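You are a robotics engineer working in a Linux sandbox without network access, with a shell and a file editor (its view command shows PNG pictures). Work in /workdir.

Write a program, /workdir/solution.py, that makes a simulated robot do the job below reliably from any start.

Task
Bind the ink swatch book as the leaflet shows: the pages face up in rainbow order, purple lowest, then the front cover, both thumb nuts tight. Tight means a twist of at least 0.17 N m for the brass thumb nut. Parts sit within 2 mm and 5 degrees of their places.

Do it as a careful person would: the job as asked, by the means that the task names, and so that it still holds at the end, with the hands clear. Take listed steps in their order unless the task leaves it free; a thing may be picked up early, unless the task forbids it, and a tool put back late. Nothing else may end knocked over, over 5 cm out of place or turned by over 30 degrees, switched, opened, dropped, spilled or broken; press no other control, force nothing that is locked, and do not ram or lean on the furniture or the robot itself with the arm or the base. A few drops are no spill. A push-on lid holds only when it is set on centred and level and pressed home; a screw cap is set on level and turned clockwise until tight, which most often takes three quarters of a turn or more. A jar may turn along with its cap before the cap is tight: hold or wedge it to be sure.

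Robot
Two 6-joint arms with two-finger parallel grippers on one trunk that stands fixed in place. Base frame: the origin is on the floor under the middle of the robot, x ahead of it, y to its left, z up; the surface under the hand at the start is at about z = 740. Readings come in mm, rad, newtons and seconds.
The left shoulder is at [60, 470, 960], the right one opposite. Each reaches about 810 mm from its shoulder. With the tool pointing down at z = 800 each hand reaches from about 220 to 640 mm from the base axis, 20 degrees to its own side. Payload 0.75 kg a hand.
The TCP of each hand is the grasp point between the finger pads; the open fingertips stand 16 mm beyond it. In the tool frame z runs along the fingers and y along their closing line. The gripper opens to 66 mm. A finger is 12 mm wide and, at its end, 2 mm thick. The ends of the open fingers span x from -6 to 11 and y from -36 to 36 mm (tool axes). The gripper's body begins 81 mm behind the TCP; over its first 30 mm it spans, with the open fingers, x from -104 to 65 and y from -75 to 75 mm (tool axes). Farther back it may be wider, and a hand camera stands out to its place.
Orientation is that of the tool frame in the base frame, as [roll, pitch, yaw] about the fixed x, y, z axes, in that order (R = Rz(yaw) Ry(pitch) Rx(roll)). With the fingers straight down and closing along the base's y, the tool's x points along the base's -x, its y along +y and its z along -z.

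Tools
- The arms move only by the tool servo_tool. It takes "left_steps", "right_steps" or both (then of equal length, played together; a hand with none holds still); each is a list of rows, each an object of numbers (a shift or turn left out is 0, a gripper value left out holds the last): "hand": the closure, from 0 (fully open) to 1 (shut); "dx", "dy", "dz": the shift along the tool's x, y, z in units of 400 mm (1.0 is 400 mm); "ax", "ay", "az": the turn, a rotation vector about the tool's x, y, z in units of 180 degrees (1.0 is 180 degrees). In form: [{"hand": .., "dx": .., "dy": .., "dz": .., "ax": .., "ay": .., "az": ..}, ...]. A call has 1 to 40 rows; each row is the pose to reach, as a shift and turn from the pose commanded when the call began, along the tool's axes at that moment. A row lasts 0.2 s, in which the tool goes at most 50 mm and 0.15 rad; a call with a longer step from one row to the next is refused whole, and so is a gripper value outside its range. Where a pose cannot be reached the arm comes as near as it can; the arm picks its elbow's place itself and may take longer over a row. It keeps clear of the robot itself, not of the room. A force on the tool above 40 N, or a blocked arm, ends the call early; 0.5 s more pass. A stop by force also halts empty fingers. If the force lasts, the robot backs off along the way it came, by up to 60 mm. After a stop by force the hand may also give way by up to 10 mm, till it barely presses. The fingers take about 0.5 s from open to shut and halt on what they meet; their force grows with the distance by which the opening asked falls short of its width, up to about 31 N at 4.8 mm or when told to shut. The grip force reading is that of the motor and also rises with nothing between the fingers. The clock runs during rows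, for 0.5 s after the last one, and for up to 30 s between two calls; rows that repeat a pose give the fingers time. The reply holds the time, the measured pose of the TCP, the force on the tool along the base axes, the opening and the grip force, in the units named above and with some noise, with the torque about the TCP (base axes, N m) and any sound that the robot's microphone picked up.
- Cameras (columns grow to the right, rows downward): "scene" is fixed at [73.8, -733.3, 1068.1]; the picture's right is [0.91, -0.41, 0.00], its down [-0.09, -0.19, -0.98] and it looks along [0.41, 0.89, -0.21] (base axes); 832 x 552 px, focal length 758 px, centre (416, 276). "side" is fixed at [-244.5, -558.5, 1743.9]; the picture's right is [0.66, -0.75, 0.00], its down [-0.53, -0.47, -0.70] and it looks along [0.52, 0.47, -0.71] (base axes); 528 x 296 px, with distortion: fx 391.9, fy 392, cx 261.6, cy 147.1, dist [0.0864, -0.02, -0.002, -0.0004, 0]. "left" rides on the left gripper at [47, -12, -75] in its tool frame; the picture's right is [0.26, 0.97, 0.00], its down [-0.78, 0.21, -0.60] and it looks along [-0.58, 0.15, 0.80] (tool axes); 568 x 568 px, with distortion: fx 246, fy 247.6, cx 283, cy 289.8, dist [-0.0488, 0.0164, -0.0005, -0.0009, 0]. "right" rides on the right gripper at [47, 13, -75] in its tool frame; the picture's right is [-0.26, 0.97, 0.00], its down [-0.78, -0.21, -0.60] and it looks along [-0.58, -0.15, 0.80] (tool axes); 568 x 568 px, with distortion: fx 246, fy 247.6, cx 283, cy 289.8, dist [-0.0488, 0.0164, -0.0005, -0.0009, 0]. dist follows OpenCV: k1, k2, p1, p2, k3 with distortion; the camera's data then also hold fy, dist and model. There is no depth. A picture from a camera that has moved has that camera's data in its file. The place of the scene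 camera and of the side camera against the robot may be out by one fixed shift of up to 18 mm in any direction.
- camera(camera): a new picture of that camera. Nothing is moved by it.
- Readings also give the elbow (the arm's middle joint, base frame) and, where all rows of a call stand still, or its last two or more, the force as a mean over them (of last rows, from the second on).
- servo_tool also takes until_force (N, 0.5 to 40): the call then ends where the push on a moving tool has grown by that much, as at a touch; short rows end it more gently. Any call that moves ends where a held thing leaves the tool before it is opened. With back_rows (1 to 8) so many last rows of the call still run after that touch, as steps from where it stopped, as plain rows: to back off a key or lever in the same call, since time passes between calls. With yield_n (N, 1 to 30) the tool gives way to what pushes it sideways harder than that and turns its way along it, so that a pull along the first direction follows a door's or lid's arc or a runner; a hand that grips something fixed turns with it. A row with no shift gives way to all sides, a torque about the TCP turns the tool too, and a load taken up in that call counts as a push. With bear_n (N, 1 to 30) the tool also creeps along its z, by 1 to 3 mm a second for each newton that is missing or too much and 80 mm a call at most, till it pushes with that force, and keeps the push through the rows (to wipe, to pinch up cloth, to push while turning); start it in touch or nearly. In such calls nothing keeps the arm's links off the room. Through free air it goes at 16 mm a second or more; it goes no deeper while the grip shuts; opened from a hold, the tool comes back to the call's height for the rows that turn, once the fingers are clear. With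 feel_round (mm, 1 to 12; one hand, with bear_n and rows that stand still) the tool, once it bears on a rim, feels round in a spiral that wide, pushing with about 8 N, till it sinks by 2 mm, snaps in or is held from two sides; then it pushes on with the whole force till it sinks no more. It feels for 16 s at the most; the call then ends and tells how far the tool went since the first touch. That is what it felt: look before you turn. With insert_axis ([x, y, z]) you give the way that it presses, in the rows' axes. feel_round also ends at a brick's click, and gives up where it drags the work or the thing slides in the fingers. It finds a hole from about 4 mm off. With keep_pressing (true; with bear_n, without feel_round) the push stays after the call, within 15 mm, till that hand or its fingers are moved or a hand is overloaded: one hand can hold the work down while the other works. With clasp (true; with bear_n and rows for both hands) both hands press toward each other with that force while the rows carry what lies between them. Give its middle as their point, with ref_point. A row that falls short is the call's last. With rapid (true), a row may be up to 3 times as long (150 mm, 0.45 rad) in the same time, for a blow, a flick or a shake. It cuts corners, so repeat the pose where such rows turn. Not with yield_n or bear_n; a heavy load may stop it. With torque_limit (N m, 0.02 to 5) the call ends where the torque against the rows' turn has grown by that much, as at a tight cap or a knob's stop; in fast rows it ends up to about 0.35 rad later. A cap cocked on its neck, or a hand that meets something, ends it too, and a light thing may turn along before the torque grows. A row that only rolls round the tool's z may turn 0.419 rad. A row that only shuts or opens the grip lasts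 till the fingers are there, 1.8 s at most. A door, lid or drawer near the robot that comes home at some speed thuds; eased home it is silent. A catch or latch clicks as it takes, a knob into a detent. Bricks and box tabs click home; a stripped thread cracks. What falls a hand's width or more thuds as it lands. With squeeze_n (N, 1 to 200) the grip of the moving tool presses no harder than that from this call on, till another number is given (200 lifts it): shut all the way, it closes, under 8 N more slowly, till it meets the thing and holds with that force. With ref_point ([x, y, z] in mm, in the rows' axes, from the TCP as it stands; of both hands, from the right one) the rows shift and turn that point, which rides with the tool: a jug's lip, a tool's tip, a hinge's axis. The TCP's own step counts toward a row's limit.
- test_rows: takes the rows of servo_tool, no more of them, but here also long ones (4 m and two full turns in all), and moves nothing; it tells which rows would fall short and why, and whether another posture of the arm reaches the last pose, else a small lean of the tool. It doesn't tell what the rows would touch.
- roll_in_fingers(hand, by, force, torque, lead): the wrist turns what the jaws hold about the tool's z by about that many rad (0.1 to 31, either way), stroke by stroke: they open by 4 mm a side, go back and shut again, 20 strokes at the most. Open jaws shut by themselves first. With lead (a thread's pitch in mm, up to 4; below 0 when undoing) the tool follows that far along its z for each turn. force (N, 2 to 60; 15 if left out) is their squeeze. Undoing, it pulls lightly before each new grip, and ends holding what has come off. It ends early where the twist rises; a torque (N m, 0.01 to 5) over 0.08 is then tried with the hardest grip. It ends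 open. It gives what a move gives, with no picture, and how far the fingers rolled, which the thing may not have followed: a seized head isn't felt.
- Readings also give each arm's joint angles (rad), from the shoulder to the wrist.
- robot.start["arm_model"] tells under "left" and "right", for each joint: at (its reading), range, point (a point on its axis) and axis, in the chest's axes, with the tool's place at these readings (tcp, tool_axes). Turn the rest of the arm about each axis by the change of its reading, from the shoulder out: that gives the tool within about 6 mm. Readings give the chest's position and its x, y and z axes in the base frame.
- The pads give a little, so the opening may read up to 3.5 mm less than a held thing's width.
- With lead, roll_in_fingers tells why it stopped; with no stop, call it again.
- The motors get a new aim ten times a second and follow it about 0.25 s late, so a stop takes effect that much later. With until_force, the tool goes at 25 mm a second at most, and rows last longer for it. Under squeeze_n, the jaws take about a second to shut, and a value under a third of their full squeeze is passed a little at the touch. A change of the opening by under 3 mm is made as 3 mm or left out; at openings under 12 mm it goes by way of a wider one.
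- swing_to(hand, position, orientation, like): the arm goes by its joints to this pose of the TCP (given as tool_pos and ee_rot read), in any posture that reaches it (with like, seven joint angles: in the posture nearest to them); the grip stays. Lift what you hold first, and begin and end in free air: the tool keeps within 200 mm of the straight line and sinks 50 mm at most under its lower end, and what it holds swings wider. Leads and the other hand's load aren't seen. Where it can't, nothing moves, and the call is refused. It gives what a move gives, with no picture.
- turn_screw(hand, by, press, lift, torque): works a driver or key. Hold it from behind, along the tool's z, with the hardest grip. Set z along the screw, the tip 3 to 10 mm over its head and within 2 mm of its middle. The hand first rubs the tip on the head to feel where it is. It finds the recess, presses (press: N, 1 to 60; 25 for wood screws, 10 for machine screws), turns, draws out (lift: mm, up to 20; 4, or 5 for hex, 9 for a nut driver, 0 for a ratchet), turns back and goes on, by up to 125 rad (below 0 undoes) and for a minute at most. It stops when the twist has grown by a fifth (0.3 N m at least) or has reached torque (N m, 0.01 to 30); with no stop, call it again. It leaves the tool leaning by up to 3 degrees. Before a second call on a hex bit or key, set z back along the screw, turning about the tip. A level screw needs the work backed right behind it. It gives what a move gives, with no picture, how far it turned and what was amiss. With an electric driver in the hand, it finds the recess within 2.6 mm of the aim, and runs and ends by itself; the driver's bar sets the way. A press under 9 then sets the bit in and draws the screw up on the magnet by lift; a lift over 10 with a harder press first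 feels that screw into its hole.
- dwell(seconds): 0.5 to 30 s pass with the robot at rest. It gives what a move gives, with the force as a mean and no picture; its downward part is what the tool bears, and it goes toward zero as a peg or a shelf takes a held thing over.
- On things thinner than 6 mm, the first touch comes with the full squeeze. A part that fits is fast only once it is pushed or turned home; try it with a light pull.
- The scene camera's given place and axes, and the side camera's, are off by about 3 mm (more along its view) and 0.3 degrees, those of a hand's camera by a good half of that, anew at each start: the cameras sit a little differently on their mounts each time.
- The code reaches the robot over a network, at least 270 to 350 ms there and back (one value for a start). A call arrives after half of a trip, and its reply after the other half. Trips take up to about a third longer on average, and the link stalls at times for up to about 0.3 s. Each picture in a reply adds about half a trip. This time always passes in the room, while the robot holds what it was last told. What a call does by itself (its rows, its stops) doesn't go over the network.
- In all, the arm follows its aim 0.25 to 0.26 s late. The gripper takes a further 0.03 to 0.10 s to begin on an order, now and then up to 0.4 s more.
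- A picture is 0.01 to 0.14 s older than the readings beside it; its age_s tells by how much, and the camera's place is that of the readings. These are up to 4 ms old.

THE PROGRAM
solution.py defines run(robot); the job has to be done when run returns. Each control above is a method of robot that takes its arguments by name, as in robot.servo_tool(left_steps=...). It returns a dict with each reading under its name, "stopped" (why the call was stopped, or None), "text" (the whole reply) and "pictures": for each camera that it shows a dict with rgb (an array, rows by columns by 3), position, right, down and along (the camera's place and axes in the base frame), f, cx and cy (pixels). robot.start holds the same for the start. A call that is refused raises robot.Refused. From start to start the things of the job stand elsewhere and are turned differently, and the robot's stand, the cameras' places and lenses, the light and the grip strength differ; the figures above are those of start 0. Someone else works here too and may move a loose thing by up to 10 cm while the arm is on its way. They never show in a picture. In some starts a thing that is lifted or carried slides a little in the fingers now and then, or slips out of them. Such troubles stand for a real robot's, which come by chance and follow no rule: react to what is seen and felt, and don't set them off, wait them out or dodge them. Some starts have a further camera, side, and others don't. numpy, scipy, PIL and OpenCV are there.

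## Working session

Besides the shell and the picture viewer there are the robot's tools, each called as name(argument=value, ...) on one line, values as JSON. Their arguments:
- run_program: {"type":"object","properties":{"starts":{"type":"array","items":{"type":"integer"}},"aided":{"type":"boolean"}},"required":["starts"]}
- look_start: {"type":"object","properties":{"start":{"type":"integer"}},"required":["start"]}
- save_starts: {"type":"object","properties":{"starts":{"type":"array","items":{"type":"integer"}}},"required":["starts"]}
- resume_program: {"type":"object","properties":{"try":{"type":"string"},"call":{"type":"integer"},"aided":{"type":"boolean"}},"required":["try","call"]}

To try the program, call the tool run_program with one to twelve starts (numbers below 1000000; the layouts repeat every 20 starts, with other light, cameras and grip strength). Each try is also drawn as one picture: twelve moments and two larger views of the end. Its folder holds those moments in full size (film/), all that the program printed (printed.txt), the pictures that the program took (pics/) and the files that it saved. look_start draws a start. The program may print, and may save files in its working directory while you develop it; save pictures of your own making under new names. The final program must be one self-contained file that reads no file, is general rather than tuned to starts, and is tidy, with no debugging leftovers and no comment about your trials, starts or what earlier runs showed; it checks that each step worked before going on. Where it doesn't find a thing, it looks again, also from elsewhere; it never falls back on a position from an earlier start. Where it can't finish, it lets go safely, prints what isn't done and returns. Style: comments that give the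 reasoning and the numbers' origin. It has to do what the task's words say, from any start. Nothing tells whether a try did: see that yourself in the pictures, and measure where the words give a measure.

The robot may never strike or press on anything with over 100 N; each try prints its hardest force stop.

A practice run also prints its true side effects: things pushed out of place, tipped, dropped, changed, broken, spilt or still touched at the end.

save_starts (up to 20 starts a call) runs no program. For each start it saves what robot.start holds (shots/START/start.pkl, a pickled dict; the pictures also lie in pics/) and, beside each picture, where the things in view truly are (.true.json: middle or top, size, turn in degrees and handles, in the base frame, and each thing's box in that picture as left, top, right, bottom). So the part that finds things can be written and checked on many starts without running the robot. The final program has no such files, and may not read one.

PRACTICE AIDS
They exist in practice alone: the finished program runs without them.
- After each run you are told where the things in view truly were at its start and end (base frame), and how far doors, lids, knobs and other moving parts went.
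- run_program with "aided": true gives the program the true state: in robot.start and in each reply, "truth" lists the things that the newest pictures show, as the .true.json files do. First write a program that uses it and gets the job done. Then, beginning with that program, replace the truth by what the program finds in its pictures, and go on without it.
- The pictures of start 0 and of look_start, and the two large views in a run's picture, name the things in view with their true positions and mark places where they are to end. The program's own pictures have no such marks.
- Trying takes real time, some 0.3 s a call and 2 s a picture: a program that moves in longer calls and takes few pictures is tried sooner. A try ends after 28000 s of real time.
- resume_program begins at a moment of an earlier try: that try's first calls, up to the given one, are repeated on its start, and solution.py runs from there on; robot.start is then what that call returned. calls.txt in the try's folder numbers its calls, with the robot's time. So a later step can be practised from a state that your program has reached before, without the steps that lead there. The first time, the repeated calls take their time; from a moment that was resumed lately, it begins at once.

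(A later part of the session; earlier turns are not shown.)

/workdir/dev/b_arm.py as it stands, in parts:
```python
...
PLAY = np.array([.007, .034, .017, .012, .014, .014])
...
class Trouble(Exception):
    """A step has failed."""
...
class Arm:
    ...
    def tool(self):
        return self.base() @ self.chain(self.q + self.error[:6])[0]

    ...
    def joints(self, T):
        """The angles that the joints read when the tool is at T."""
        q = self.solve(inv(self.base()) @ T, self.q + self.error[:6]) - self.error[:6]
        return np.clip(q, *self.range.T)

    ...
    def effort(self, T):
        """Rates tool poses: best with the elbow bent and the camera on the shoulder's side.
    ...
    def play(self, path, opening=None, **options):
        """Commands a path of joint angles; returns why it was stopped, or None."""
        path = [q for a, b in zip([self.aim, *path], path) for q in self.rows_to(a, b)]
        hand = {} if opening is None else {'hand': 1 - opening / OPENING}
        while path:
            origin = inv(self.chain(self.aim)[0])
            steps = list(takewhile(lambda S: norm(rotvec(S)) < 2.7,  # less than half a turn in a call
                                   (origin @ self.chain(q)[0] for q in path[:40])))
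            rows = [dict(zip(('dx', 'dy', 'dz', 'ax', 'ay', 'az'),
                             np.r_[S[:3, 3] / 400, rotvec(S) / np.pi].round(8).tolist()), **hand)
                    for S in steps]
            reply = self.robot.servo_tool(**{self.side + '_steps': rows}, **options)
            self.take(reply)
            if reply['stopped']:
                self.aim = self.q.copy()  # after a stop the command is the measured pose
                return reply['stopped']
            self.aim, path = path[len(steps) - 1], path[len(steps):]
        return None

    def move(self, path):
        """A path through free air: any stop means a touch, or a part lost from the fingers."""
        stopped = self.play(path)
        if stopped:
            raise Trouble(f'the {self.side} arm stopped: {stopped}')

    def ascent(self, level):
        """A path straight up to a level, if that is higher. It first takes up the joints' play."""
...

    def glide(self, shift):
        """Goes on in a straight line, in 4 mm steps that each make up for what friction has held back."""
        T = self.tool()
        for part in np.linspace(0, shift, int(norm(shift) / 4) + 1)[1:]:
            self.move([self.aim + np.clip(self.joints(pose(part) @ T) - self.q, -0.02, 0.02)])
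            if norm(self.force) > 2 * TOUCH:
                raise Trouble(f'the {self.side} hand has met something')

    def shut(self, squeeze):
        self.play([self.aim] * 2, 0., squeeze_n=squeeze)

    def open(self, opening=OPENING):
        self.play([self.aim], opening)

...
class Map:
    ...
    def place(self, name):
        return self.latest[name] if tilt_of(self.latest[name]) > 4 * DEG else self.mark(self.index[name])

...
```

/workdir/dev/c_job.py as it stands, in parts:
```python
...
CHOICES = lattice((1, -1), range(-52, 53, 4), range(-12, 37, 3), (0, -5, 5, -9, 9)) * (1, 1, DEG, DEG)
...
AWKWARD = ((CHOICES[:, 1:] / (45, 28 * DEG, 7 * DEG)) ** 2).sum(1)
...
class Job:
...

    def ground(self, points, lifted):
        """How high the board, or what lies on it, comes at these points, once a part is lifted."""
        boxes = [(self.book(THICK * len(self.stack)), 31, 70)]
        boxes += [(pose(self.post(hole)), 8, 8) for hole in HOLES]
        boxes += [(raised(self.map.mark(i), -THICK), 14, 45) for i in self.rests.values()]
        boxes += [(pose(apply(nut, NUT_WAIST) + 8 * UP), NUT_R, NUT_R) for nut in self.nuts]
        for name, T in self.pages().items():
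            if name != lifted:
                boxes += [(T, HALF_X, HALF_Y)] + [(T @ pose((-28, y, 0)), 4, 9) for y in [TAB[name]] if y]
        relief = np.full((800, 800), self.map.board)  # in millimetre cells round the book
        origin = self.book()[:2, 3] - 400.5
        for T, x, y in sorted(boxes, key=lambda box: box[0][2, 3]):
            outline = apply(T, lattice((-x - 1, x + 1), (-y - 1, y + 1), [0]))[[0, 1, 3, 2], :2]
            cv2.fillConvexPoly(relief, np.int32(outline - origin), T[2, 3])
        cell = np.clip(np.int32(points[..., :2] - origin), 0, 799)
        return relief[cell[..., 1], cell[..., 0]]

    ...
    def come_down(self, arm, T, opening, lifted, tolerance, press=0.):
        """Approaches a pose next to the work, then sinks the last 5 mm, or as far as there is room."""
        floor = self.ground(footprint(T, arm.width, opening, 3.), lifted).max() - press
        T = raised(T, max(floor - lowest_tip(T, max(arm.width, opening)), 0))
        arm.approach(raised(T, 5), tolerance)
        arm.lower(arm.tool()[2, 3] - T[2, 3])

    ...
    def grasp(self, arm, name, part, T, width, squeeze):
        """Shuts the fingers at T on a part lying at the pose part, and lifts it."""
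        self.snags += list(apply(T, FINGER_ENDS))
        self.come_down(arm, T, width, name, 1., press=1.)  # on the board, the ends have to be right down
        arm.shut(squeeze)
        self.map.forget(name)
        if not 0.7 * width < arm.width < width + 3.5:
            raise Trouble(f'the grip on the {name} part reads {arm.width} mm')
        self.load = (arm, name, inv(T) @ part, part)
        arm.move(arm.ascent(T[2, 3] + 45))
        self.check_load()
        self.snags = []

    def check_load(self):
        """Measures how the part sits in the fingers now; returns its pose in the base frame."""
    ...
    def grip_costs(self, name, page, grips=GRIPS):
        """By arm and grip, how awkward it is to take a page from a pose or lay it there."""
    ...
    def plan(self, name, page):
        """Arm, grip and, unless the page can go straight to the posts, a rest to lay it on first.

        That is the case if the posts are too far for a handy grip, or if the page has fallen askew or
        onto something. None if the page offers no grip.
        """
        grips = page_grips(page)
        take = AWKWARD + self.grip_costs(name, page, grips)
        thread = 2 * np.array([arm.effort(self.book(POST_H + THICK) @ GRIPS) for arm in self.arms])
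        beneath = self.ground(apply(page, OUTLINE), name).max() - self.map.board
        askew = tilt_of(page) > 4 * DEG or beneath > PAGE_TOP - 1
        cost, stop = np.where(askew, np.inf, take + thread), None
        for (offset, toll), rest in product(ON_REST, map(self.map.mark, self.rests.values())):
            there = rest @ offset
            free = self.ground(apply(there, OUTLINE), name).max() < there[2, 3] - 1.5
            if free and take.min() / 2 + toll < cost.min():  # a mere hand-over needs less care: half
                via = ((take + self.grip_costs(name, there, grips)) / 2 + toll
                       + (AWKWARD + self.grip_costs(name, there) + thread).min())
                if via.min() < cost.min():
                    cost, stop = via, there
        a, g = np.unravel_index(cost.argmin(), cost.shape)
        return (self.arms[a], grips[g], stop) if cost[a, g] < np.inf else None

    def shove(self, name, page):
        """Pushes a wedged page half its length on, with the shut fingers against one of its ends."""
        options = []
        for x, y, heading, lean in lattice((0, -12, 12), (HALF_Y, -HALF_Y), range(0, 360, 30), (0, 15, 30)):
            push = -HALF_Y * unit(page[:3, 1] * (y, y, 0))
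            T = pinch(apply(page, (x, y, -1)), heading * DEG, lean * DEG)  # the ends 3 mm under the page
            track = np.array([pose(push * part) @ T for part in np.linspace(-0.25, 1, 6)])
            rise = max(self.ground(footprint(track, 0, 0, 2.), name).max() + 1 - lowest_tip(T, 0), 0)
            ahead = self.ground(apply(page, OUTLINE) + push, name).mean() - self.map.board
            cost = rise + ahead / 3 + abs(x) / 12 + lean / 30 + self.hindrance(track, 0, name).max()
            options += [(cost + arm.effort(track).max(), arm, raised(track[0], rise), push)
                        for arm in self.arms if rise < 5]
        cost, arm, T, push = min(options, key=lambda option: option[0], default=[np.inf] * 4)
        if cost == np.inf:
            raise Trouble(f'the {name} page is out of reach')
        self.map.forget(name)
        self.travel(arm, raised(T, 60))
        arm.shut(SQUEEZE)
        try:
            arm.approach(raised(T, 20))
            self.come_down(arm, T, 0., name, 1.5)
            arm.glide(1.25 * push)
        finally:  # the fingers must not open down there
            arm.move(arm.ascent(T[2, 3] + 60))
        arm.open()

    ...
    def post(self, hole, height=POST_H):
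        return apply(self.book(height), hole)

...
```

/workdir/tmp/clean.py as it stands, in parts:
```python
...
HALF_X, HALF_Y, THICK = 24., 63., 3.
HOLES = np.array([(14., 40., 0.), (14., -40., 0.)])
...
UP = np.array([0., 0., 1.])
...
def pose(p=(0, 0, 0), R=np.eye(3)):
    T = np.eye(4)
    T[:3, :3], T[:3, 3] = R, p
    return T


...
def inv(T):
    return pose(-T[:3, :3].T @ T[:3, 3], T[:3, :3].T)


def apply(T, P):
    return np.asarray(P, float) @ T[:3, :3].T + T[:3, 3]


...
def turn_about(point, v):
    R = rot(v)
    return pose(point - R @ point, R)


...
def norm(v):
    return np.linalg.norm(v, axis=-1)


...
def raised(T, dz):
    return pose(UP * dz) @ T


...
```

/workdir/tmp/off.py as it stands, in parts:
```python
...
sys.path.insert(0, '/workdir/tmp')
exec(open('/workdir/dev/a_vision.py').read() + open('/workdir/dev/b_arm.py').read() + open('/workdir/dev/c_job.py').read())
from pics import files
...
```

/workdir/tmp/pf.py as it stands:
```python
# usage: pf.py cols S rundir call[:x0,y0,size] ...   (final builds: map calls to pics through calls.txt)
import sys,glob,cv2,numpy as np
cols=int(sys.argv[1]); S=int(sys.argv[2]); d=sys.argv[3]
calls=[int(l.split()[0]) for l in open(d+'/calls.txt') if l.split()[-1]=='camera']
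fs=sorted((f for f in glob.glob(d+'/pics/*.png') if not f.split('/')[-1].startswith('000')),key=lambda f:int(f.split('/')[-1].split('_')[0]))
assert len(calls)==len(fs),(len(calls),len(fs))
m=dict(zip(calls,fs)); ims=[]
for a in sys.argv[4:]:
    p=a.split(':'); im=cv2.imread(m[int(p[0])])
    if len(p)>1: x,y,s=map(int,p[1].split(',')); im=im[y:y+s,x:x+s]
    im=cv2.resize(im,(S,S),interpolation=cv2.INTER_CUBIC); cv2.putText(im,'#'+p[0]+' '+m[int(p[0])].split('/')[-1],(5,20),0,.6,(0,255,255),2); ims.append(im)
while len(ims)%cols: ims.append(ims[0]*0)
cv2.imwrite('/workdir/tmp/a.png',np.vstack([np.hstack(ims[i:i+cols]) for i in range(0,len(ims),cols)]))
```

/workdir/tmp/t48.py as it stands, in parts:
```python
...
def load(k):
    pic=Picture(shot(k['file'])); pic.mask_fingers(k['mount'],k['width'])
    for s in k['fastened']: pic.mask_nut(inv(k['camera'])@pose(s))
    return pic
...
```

View /workdir/runs/042_start417/film.png

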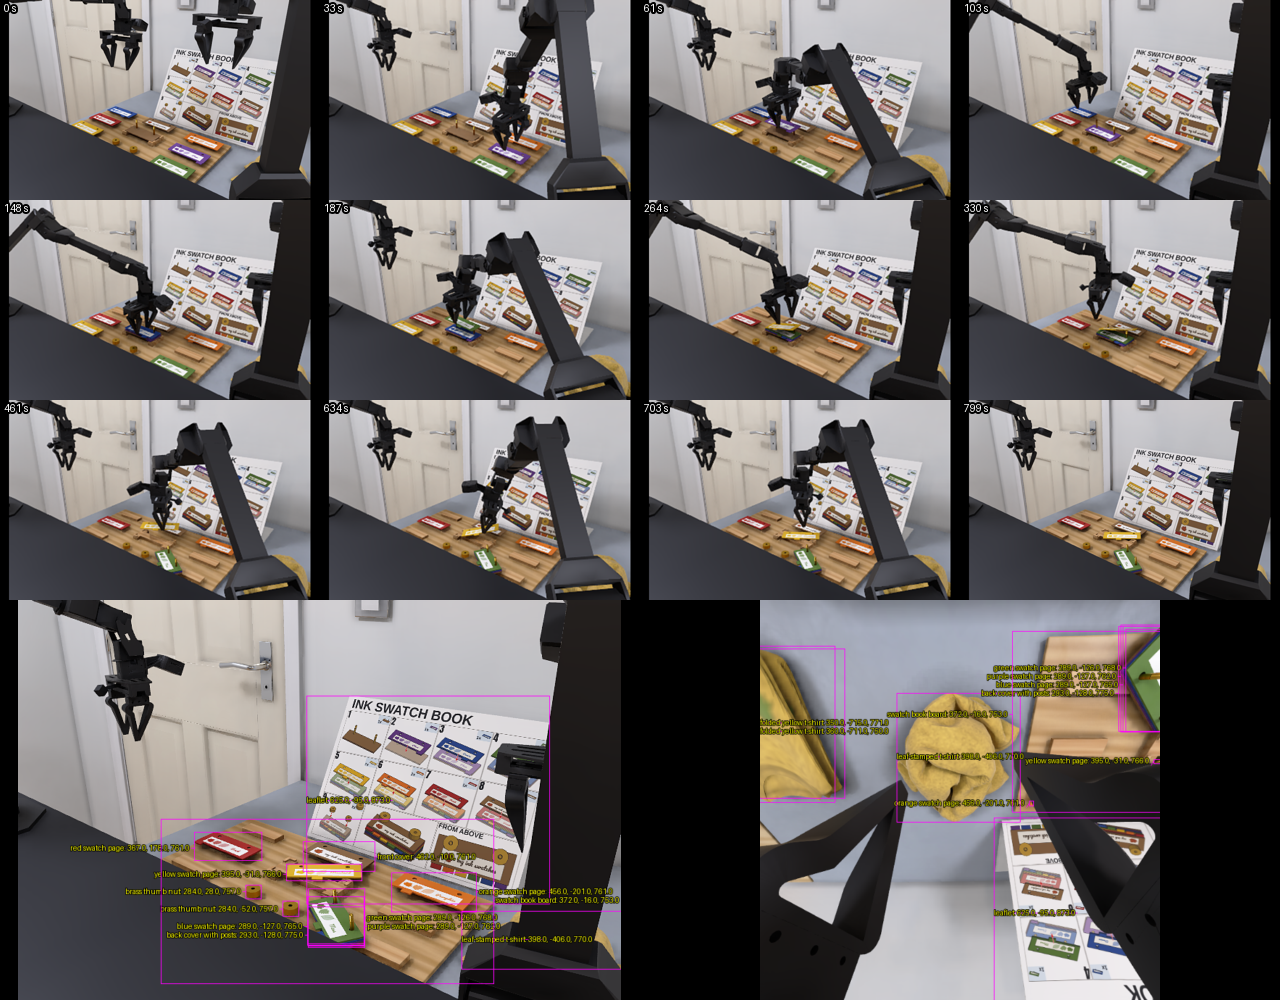

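```bash
cd /workdir; cut -c1-100 runs/042_start417/calls.txt | sed -n '95,300p' | sed 's/servo_tool/S/; s/dwell/d/; s/camera/CAM/; s/ s / /' | paste - - - - - - - - 
```

```text
95 191.3 S	96 195.1 S	97 198.8 S	98 200.6 S	99 201.9 d	100 202.2 CAM	101 205.1 S	102 206.3 S
103 208.3 S	104 209.6 d	105 209.9 CAM	106 214.4 S	107 218.2 S	108 219.5 d	109 219.8 CAM	110 223.1 S
111 225.5 S	112 226.8 d	113 227.2 CAM	114 230.0 S	115 231.4 S	116 233.7 S	117 235.7 S	118 237.0 d
119 237.3 CAM	120 241.7 S	121 244.2 S	122 245.5 d	123 245.8 CAM	124 249.7 S	125 252.5 d	126 253.9 S
127 256.5 S	128 257.9 d	129 258.2 CAM	130 261.7 S	131 264.2 S	132 265.5 d	133 265.8 CAM	134 268.7 S
135 270.3 S	136 272.5 S	137 275.1 S	138 277.9 d	139 279.3 S	140 281.7 S	141 283.0 d	142 283.4 CAM
143 288.7 S	144 290.0 d	145 290.3 CAM	146 296.3 S	147 300.5 S	148 302.9 S	149 305.4 S	150 307.0 S
151 308.0 S	152 309.0 S	153 310.0 S	154 311.1 S	155 312.1 S	156 313.1 S	157 314.1 S	158 315.2 S
159 316.2 S	160 317.2 S	161 318.2 S	162 319.3 S	163 320.3 S	164 321.3 S	165 322.3 S	166 323.4 S
167 324.4 S	168 325.4 S	169 326.4 S	170 328.5 S	171 329.9 S	172 331.7 S	173 333.0 d	174 333.4 CAM
175 340.5 S	176 344.7 S	177 347.2 S	178 348.5 d	179 348.8 CAM	180 351.7 S	181 355.3 S	182 356.7 S
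183 359.2 S	184 361.2 S	185 362.5 d	186 362.8 CAM	187 367.0 S	188 370.0 S	189 372.8 d	190 377.2 S
191 379.7 S	192 382.1 S	193 383.8 S	194 385.0 S	195 386.0 S	196 390.4 S	197 391.8 d	198 392.1 CAM
199 396.1 S	200 398.6 S	201 399.9 d	202 400.2 CAM	203 403.1 S	204 406.7 S	205 408.1 S	206 410.5 S
207 412.5 S	208 413.9 d	209 414.2 CAM	210 418.4 S	211 420.9 S	212 423.7 d	213 427.5 S	214 429.9 S
215 432.4 S	216 434.0 S	217 436.9 S	218 437.9 S	219 442.3 S	220 443.7 d	221 444.0 CAM	222 448.2 S
223 450.7 S	224 452.0 d	225 452.3 CAM	226 455.1 S	227 456.5 S	228 458.9 S	229 460.9 S	230 462.2 d
231 462.6 CAM	232 466.8 S	233 469.2 S	234 472.0 d	235 475.8 S	236 478.3 S	237 480.7 S	238 484.3 S
239 485.8 S	240 487.0 S	241 488.0 S	242 492.6 S	243 494.0 d	244 494.3 CAM	245 498.5 S	246 501.0 S
247 502.3 d	248 502.6 CAM	249 505.5 S	250 506.9 S	251 509.5 S	252 511.6 S	253 512.9 d	254 513.2 CAM
255 517.4 S	256 519.8 S	257 522.6 d	258 526.5 S	259 528.9 S	260 531.3 S	261 535.0 S	262 536.4 S
263 537.6 S	264 538.6 S	265 543.2 S	266 544.6 d	267 544.9 CAM	268 549.2 S	269 551.6 S	270 552.9 d
271 553.2 CAM	272 556.1 S	273 559.7 S	274 561.3 S	275 563.8 S	276 565.8 S	277 567.1 d	278 567.4 CAM
279 571.6 S	280 574.0 S	281 576.8 d	282 580.7 S	283 583.1 S	284 585.5 S	285 587.0 S	286 589.0 S
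287 590.0 S	288 594.7 S	289 596.0 d	290 596.3 CAM	291 600.5 S	292 603.0 S	293 604.3 d	294 604.6 CAM
295 607.3 S	296 611.0 S	297 612.4 S	298 614.8 S	299 616.8 S	300 618.2 d		
```

```bash
cd /workdir; python3 tmp/pf.py 4 400 runs/042_start417 119 123 129 133 142 145 174 179 186 198 202 209
```

```text
(no output)
```

View /workdir/tmp/a.png

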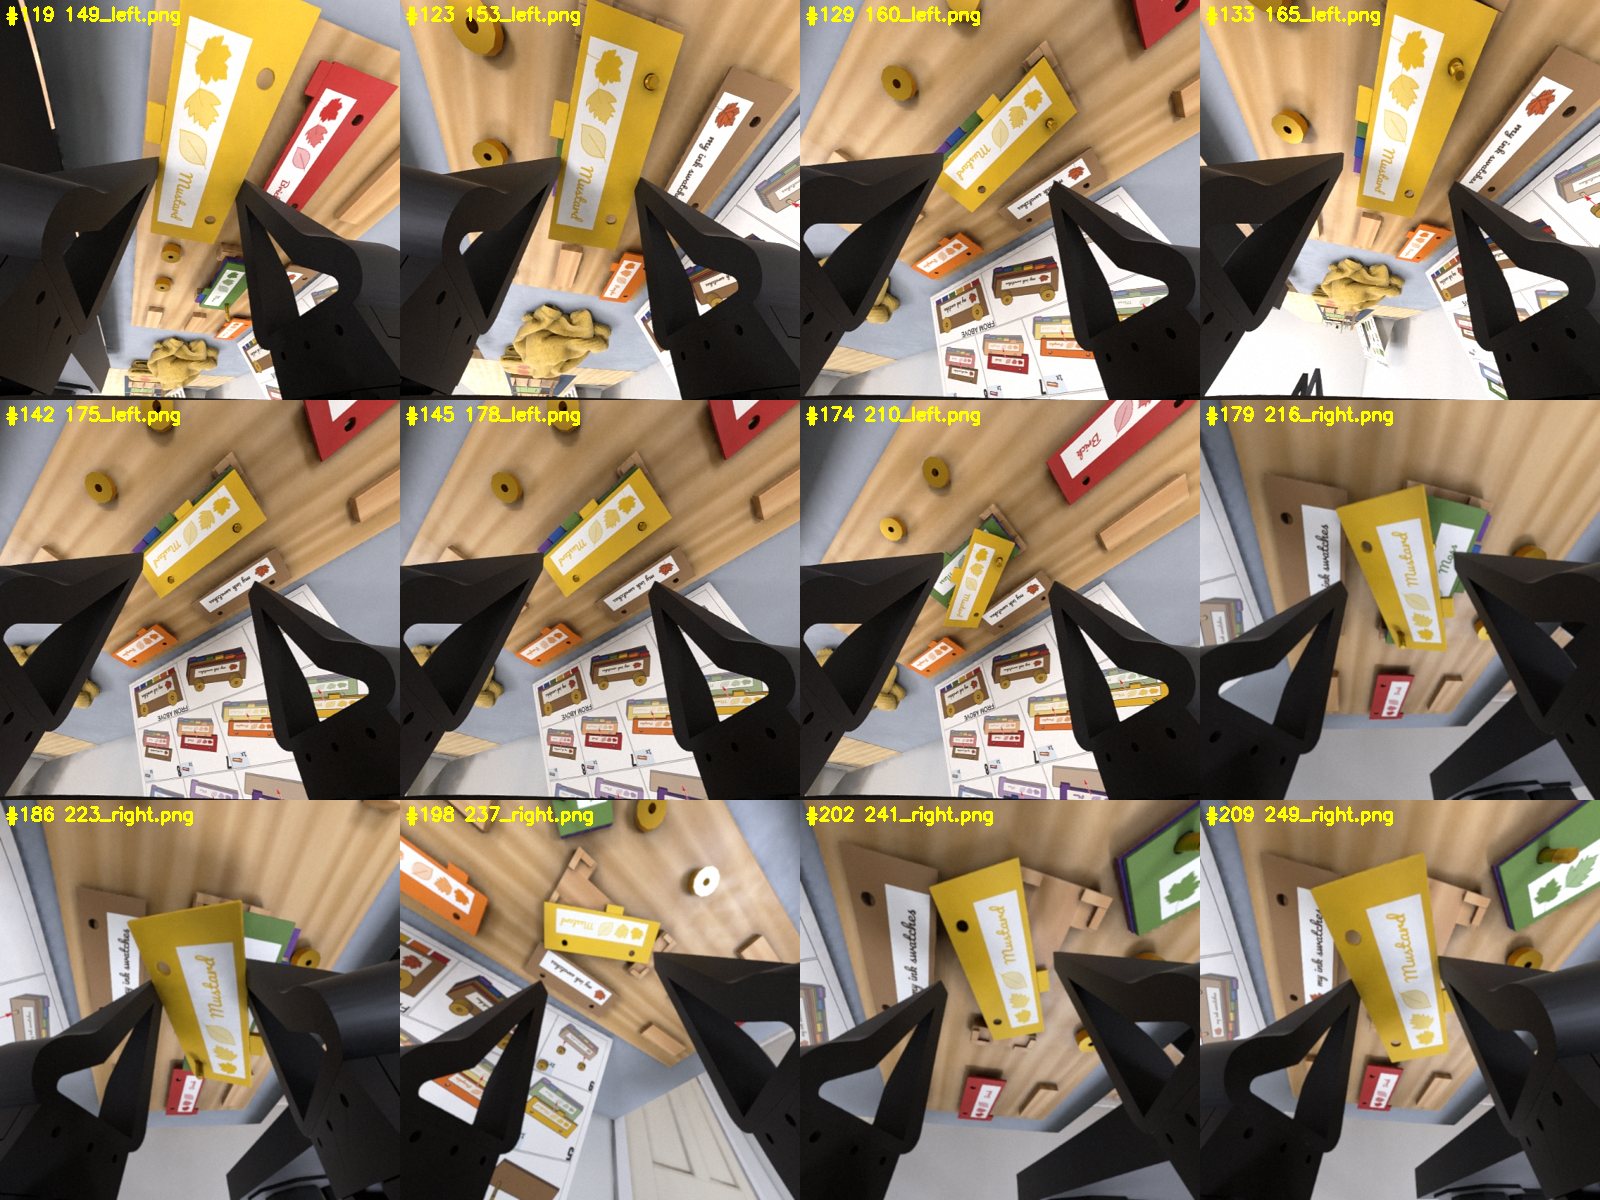

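```bash
cd /workdir; python3 - <<'E'
p='dev/c_job.py'; s=open(p).read()
def rep(a,b):
    global s
    assert s.count(a)==1,a
    s=s.replace(a,b)
rep('''    def ground(self, points, lifted):''','''    def hanging(self, name):
        """The hole by which a fallen page hangs on a post (the lower one of two), or None."""
        if name not in self.map.index:
            return None
        off = apply(self.map.place(name), HOLES - UP * THICK)[:, None] - [self.post(hole) for hole in HOLES]
        depth = np.where(norm(off[..., :2]) < 5, -off[..., 2], 0).max(1)
        return HOLES[depth.argmax()] if depth.max() > 0 else None

    def ground(self, points, lifted):''')
rep('''        boxes += [(pose(self.post(hole)), 8, 8) for hole in HOLES]
''','''        if self.hanging(lifted) is None:  # else the post belongs between the fingers
            boxes += [(pose(self.post(hole)), 8, 8) for hole in HOLES]
''')
rep('''        self.come_down(arm, T, width, name, 1., press=1.)  # on the board, the ends have to be right down
        arm.shut(squeeze)
''','''        hole = self.hanging(name)
        # On the board the finger ends have to be right down; on the stack they must not take a second page.
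        self.come_down(arm, T, width, name, 1., press=1. if hole is None else -0.5)
        arm.shut(squeeze)
''')
rep('''        arm.move(arm.ascent(T[2, 3] + 45))
        self.check_load()
        self.snags = []
''','''        if hole is not None:
            page = self.check_load()
            arm.glide([self.drawn_up(page, hole, part / 8) @ inv(self.load[2]) for part in range(1, 9)])
        arm.move(arm.ascent(T[2, 3] + 45))
        self.check_load()
        self.snags = []

    def drawn_up(self, page, hole, part=1.):
        """A hanging page part of the way up its post, levelled as it goes: the hole jams at 19 degrees."""
        pivot = apply(page, hole)
        rise = self.post(hole)[2] + THICK + 3 - pivot[2]
        return raised(turn_about(pivot, part * np.cross(page[:3, 2], UP)) @ page, part * rise)
''')
rep('''        take = AWKWARD + self.grip_costs(name, page, grips)
''','''        take, hole = AWKWARD + self.grip_costs(name, page, grips), self.hanging(name)
        if hole is not None:  # taken far from that hole, it would cock on the post and lift the book
            take += [arm.effort(self.drawn_up(page, hole) @ grips) for arm in self.arms]
            take += abs(CHOICES[:, 1] - hole[1]) / 2
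''')
rep('''        if cost == np.inf:
            raise Trouble(f'the {name} page is out of reach')''','''        if cost == np.inf or self.hanging(name) is not None:  # a post would drag the book along
            raise Trouble(f'the {name} page can be neither taken nor pushed')''')
rep('''            arm.glide(1.25 * push)
''','''            arm.glide([pose(push * part) @ arm.tool() for part in np.linspace(0, 1.25, 20)[1:]])
''')
open(p,'w').write(s)
p='dev/b_arm.py'; s=open(p).read()
rep('''    def glide(self, shift):
        """Goes on in a straight line, in 4 mm steps that each make up for what friction has held back."""
        T = self.tool()
        for part in np.linspace(0, shift, int(norm(shift) / 4) + 1)[1:]:
            self.move([self.aim + np.clip(self.joints(pose(part) @ T) - self.q, -0.02, 0.02)])
''','''    def glide(self, poses):
        """Goes on through poses some 4 mm apart; each step makes up for what friction has held back."""
        path = np.array([self.joints(T) for T in poses])
        step = path[0] - self.q
        self.move([self.q + self.lag + PLAY * np.sign(step) * (np.abs(step) > 0.002)])
        for q, step in zip(path, np.diff([self.q, *path], axis=0)):
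            self.move([self.aim + step + np.clip(q - step - self.q, -0.015, 0.015)])
''')
open(p,'w').write(s)
E
grep -n "glide" dev/*.py | cut -c1-150; sed -n '/def ascent/,/def approach/p' dev/b_arm.py; grep -h "SHOVE\|glide" runs/0[23]*/dbg.txt | head -20
```

```text
dev/b_arm.py:220:    def glide(self, poses):
dev/c_job.py:270:            arm.glide([self.drawn_up(page, hole, part / 8) @ inv(self.load[2]) for part in range(1, 9)])
dev/c_job.py:423:            arm.glide([pose(push * part) @ arm.tool() for part in np.linspace(0, 1.25, 20)[1:]])
dev/z_debug.py:48:wrap(Arm, 'glide', lambda s, v: (setattr(s, '_T', s.tool()), dbg('  glide', v)), lambda s, r, v: dbg('  glide went', gap(s.tool(), s
    def ascent(self, level):
        """A path straight up to a level, if that is higher. It first takes up the joints' play."""
        high = raised(self.tool(), level - self.tool()[2, 3])
        if level < self.tool()[2, 3] + 3:
            return []
        step = self.joints(self.leaned(high, high[:3, 3])) - self.q
        start = self.q + self.lag + PLAY * np.sign(step) * (np.abs(step) > 0.004)
        return [start + step * f for f in (0, .1, .3, .6, 1, 1)]

    def approach(self, T, tolerance=np.inf, points=(TIP,), onward=np.zeros(6)):
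[ 808.7] SHOVE cover [490.03 240.35 761.98] yaw 0.3 tilt [ -0.2  -18.07]
[ 826.1]   glide [-0.31 78.75  0.  ]
[ 845.6]   glide went [-0.85 78.97  0.01 -0.13 -0.22  0.09] #454 F [4.0, -2.3, -0.7] M [0.05, 0.09, 0.03] w 0.0 g 15.3
[ 192.3] SHOVE purple [412.63 136.9  782.8 ] yaw 3.6 tilt [ -1.23 -37.22]
[ 207.4]   glide [-1.84 78.73  0.  ]
[ 226.4]   glide went [-0.21 77.28  1.7  -0.18 -0.16  0.12] #117 F [4.1, -3.2, -1.7] M [0.04, 0.08, 0.01] w 0.0 g 10.4
```

```bash
cd /workdir && md5sum solution.py && wc -l dev/*.py && cat build.sh && diff tmp/dev_ctx9/b_arm.py dev/b_arm.py; diff tmp/dev_ctx9/c_job.py dev/c_job.py; diff tmp/dev_ctx9/a_vision.py dev/a_vision.py
```

```text
275f7ab820e61dfabe59d2d64242e72b  solution.py
   572 dev/a_vision.py
   338 dev/b_arm.py
   681 dev/c_job.py
   184 dev/core.py
    46 dev/det.py
    22 dev/e1.py
    16 dev/e2.py
    21 dev/e3.py
    36 dev/e4.py
    40 dev/e5.py
    29 dev/geo.py
    22 dev/kin.py
    39 dev/lib0.py
    28 dev/truthfit.py
    95 dev/vis.py
     5 dev/x1.py
    23 dev/x10.py
    30 dev/x2.py
    27 dev/x3.py
    26 dev/x4.py
    49 dev/x5.py
    13 dev/x6.py
    13 dev/x7.py
    28 dev/x8.py
    20 dev/x9.py
    19 dev/xp.py
    95 dev/z_debug.py
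  2517 total
#!/bin/bash
cd /workdir
cat dev/a_vision.py dev/b_arm.py dev/c_job.py > tmp/clean.py
if [ "$1" = final ]; then cp tmp/clean.py solution.py; else cat tmp/clean.py dev/z_debug.py $1 > solution.py; fi
python3 -m py_compile solution.py && wc -l solution.py
220,224c220,226
<     def glide(self, shift):
<         """Goes on in a straight line, in 4 mm steps that each make up for what friction has held back."""
<         T = self.tool()
<         for part in np.linspace(0, shift, int(norm(shift) / 4) + 1)[1:]:
<             self.move([self.aim + np.clip(self.joints(pose(part) @ T) - self.q, -0.02, 0.02)])
---
>     def glide(self, poses):
>         """Goes on through poses some 4 mm apart; each step makes up for what friction has held back."""
>         path = np.array([self.joints(T) for T in poses])
>         step = path[0] - self.q
>         self.move([self.q + self.lag + PLAY * np.sign(step) * (np.abs(step) > 0.002)])
>         for q, step in zip(path, np.diff([self.q, *path], axis=0)):
>             self.move([self.aim + step + np.clip(q - step - self.q, -0.015, 0.015)])
115a116,123
>     def hanging(self, name):
>         """The hole by which a fallen page hangs on a post (the lower one of two), or None."""
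>         if name not in self.map.index:
>             return None
>         off = apply(self.map.place(name), HOLES - UP * THICK)[:, None] - [self.post(hole) for hole in HOLES]
>         depth = np.where(norm(off[..., :2]) < 5, -off[..., 2], 0).max(1)
>         return HOLES[depth.argmax()] if depth.max() > 0 else None
> 
119c127,128
<         boxes += [(pose(self.post(hole)), 8, 8) for hole in HOLES]
---
>         if self.hanging(lifted) is None:  # else the post belongs between the fingers
>             boxes += [(pose(self.post(hole)), 8, 8) for hole in HOLES]
251c260,262
<         self.come_down(arm, T, width, name, 1., press=1.)  # on the board, the ends have to be right down
---
>         hole = self.hanging(name)
>         # On the board the finger ends have to be right down; on the stack they must not take a second page.
>         self.come_down(arm, T, width, name, 1., press=1. if hole is None else -0.5)
256a268,270
>         if hole is not None:
>             page = self.check_load()
>             arm.glide([self.drawn_up(page, hole, part / 8) @ inv(self.load[2]) for part in range(1, 9)])
260a275,280
>     def drawn_up(self, page, hole, part=1.):
>         """A hanging page part of the way up its post, levelled as it goes: the hole jams at 19 degrees."""
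>         pivot = apply(page, hole)
>         rise = self.post(hole)[2] + THICK + 3 - pivot[2]
>         return raised(turn_about(pivot, part * np.cross(page[:3, 2], UP)) @ page, part * rise)
> 
363c383,386
<         take = AWKWARD + self.grip_costs(name, page, grips)
---
>         take, hole = AWKWARD + self.grip_costs(name, page, grips), self.hanging(name)
>         if hole is not None:  # taken far from that hole, it would cock on the post and lift the book
>             take += [arm.effort(self.drawn_up(page, hole) @ grips) for arm in self.arms]
>             take += abs(CHOICES[:, 1] - hole[1]) / 2
392,393c415,416
<         if cost == np.inf:
<             raise Trouble(f'the {name} page is out of reach')
---
>         if cost == np.inf or self.hanging(name) is not None:  # a post would drag the book along
>             raise Trouble(f'the {name} page can be neither taken nor pushed')
400c423
<             arm.glide(1.25 * push)
---
>             arm.glide([pose(push * part) @ arm.tool() for part in np.linspace(0, 1.25, 20)[1:]])
```

```bash
cd /workdir && cat dev/z_debug.py && cat dev/x10.py
```

```text
# ---- development logging (not part of the final program)
import pickle, time, traceback, sys
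np.set_printoptions(precision=2, suppress=True, linewidth=200)
LOG = []; _f = open('dbg.txt', 'w'); _t = [0.]; _job = []
def dbg(*a): print(f'[{_t[0]:6.1f}]', *a, file=_f, flush=True)
def six(T): return f'{T[:3,3]} yaw {np.degrees(yaw_of(T)):.1f} tilt {np.degrees(rotvec(T @ pose(R=rot(-UP*yaw_of(T)))))[:2]}'
class Spy:
    def __init__(s, robot): s.r = robot; s.start = robot.start; s.Refused = robot.Refused; s.n = 0
    def __getattr__(s, name):
        def call(**k):
            s.n += 1
            try: r = getattr(s.r, name)(**k)
            except Exception as e: dbg('REFUSED', name, e); raise
            _t[0] = r.get('time_s', _t[0]); LOG.append((s.n, name, k, {a: b for a, b in r.items() if a != 'pictures'}))
            extra = [l for l in r['text'].split('\n') if l and not l.startswith(('left', 'right', 'chest', 'time_s', 'picture'))]
            if name == 'camera': dbg(f'   #{s.n} picture', k['camera'])
            elif r.get('stopped') or extra: dbg(f'   #{s.n}', name, extra)
            return r
        return call
def wrap(cls, name, before=None, after=None):
    f = getattr(cls, name)
    def g(self, *a, **k):
        if before: before(self, *a, **k)
        r = f(self, *a, **k)
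        if after: after(self, r, *a, **k)
        return r
    setattr(cls, name, g)
def F(arm): r = LOG[-1][3]; return f"#{LOG[-1][0]} F {r.get(arm.side+'_ft_force')} M {r.get(arm.side+'_moment')} w {arm.width} g {r.get(arm.side+'_grip_force')}"
_n = [0]
wrap(Arm, 'approach', lambda s, *a, **k: _n.__setitem__(0, len(LOG)),
     lambda s, r, T, *a, **k: dbg('  approach', s.side, T[:3,3], 'x', len(LOG)-_n[0], 'miss', gap(s.tool(), T)*[1,1,1,57,57,57], 'lag', s.lag*1e3, F(s)))
wrap(Arm, 'lower', lambda s, *a, **k: setattr(s, '_T', s.tool()), lambda s, r, d, **k: dbg(f'  lower {d:.1f} went', gap(s.tool(), s._T)*[1,1,1,57,57,57], F(s)))
wrap(Arm, 'shut', lambda s, *a, **k: setattr(s, '_T', s.tool()), lambda s, r, *a: dbg('  shut went', gap(s.tool(), s._T)*[1,1,1,57,57,57], F(s)))
wrap(Arm, 'open', lambda s, *a, **k: setattr(s, '_T', s.tool()), lambda s, r, *a: dbg('  open went', gap(s.tool(), s._T)*[1,1,1,57,57,57], F(s)))
wrap(Arm, 'play', None, lambda s, r, *a, **k: ('torque_limit' in k or sys._getframe(3).f_code.co_name == 'tighten') and dbg('  stroke', r and r[:20], s.tool()[:3,3], 'q-aim', (s.q-s.aim)*1e3, F(s)))
def _added(s, r, arm, fits):
    dbg('    saw', ' '.join(f"{n}({f.share:.2f},{gap(s.latest[n], s.mark(s.index[n]))[:3].round(1)})" for n, f in fits.items()), '| marks', len(s.marks))
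wrap(Map, 'add', None, _added)
wrap(Job, 'check_load', lambda s: setattr(s, '_H', s.load[2]), lambda s, r: dbg('  held', six(r), 'slip', gap(inv(s._H) @ s.load[2], np.eye(4))*[1,1,1,57,57,57]))
wrap(Job, 'bind', lambda s, n: dbg('BIND', n, n in s.map.index and six(s.map.place(n)), 'book', six(s.book())))
wrap(Job, 'fasten', lambda s, h: dbg('FASTEN', h, s.post(h)))
wrap(Job, 'nut_on', None, lambda s, r, arm, pic, hole: dbg('  nut_on', r is not None and (r - s.seat(hole), 'in tool', apply(inv(arm.tool()), r + NUT_WAIST) - NUT_SEAT)))
wrap(Job, 'spot_nuts', None, lambda s, r, *a: dbg('  nuts', [six(T) for T in r]))
wrap(Job, 'recover', lambda s: dbg('RECOVER', traceback.format_exc().strip().split('\n')[-1]))
wrap(Job, 'shove', lambda s, n, p: dbg('SHOVE', n, six(p)))
wrap(Arm, 'glide', lambda s, v: (setattr(s, '_T', s.tool()), dbg('  glide', v)), lambda s, r, v: dbg('  glide went', gap(s.tool(), s._T)*[1,1,1,57,57,57], F(s)))
wrap(Job, 'rehearse', lambda s, *a: dbg('  rehearse'))
wrap(Job, 'plan', None, lambda s, r, *a: dbg('  no plan', six(a[1])) if r is None else dbg('  plan', r[0].side, CHOICES[np.abs(page_grips(a[1])-r[1]).sum((1,2)).argmin()]*[1,1,57.3,57.3], 'relay', r[2] is not None and six(r[2])))
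wrap(Job, '__init__', None, lambda s, r, *a: _job.append(s))
from types import SimpleNamespace as NS
def checkpoint(j):
    ix = j.arms.index
    st = dict(arms=[{k: v for k, v in a.__dict__.items() if k not in ('robot', 'first')} for a in j.arms],
              map={**{k: v for k, v in j.map.__dict__.items() if k != 'arms'},
                   'sightings': [(ix(a), q, {n: (i, NS(T=f.T, cov=f.cov)) for n, (i, f) in e.items()}) for a, q, e in j.map.sightings]},
              job={k: ({ix(a) for a in v} if k in ('out', 'briefed') else v) for k, v in j.__dict__.items() if k not in ('arms', 'map', 'load', 'failures')})
    n = LOG[-1][0] if LOG else 0
    pickle.dump(st, open(f'state{n}.pkl', 'wb')); dbg('CHECKPOINT', n)
def restore(robot, run, n):
    st = pickle.load(open(f'/workdir/runs/{run}/state{n}.pkl', 'rb')); j = Job.__new__(Job); j.arms = []; robot.n = n
    for d in st['arms']:
        a = Arm.__new__(Arm); a.__dict__.update(d, robot=robot); j.arms.append(a)
    j.map = Map.__new__(Map); j.map.__dict__.update(st['map'], arms=j.arms)
    j.map.sightings = [(j.arms[a], q, e) for a, q, e in j.map.sightings]
    j.__dict__.update({k: ({j.arms[a] for a in v} if k in ('out', 'briefed') else v) for k, v in st['job'].items()}, load=None)
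    j.failures = (Trouble, robot.Refused, IndexError, ValueError); j.__dict__.setdefault('snags', []); j.__dict__.setdefault('misses', 0); _job.append(j); return j
wrap(Job, 'bind', lambda s, n: n in s.map.index and checkpoint(s))
wrap(Job, 'fasten', lambda s, h: checkpoint(s))
_run = run
def run(robot):
    t0 = time.time()
    try: _run(Spy(robot))
    except Exception: dbg(traceback.format_exc()); raise
    finally:
        j = _job[0]
        for a in j.arms: dbg(a.side, np.degrees(a.error[:6]), a.error[6:9], np.degrees(a.error[9:]))
        dbg('rests', {n: j.map.marks[i][:3].round(1).tolist() for n, i in j.rests.items()})
        dbg('real', time.time()-t0, 'calls', len(LOG))
        pickle.dump(LOG, open('log.pkl', 'wb'))
        for a in j.arms: a.robot = None; a.first = None
def advance(j, robot, run, n0, n1):
    for n, name, k, r in pickle.load(open(f'/workdir/runs/{run}/log.pkl', 'rb')):
        if n0 < n <= n1:
            for a in j.arms:
                rows = k.get(a.side + '_steps')
                if a.side + '_tool_pos' in r: a.take(r)
                if rows:
                    w = rows[-1]; j.out.add(a)
                    a.aim = a.q.copy() if r['stopped'] else a.solve(a.chain(a.aim)[0] @ twist(np.r_[np.array([w['dx'], w['dy'], w['dz']]) * 400, np.array([w['ax'], w['ay'], w['az']]) * np.pi]), a.q)
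    robot.n = n1
def truth(robot, tag):
    for t in robot.camera(camera='scene').get('truth', []):
        if tag in t.get('name', '') and 'shirt' not in t['name'] and 'posts' not in t['name']: dbg('TRUTH', {k: v for k, v in t.items() if k not in ('box', 'size')})
def _run(robot):
    global EASE
    now = robot.start
    robot.start = pickle.load(open('/workdir/shots/309/start.pkl', 'rb'))
    j = Job(robot); arm = j.arms[1]
    for a in j.arms: a.take(now)
    r = robot.servo_tool(right_steps=[{'dz': -z / 400} for z in (10, 25, 45, 70, 70)])
    goal = pose(np.array(r['right_tool_pos']) + 15 * UP, Rotation.from_euler('xyz', r['right_ee_rot']).as_matrix())
    arm.take(robot.swing_to(hand='right', position=goal[:3, 3].tolist(), orientation=r['right_ee_rot'], like=r['right_joint angles']))
    arm.aim = arm.solve(goal, arm.q); j.out = {arm}
    for n in ORDER: j.map.forget(n)
    j.stack = list(ORDER); j.rests = {}; Job.nearest_arm = lambda s, p: arm
    for turn, d in ((0, 110), (0.8, 85), (-0.8, 85), (0.3, 60), (-1.4, 60)):
        pic = j.view(arm, np.array([370., 35, 786]), d, turn * arm.sense)
        dbg(j.enter(arm, pic, 'book' in j.map.index and j.top(), book=True))
    dbg(six(j.book())); j.fastened = [HOLES[0]]
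    shut, count = Arm.shut, [0]
    def alternate(s, squeeze, slack=0.):
        count[0] += 1; on = (count[0] - 1) // 5 % 2 == 0; dbg('EASE', on, slack * 1e3)
        shut(s, squeeze, slack * on)
    Arm.shut = alternate
    j.persist(j.fasten, HOLES[1]); print('two')
    j.park(arm)
```

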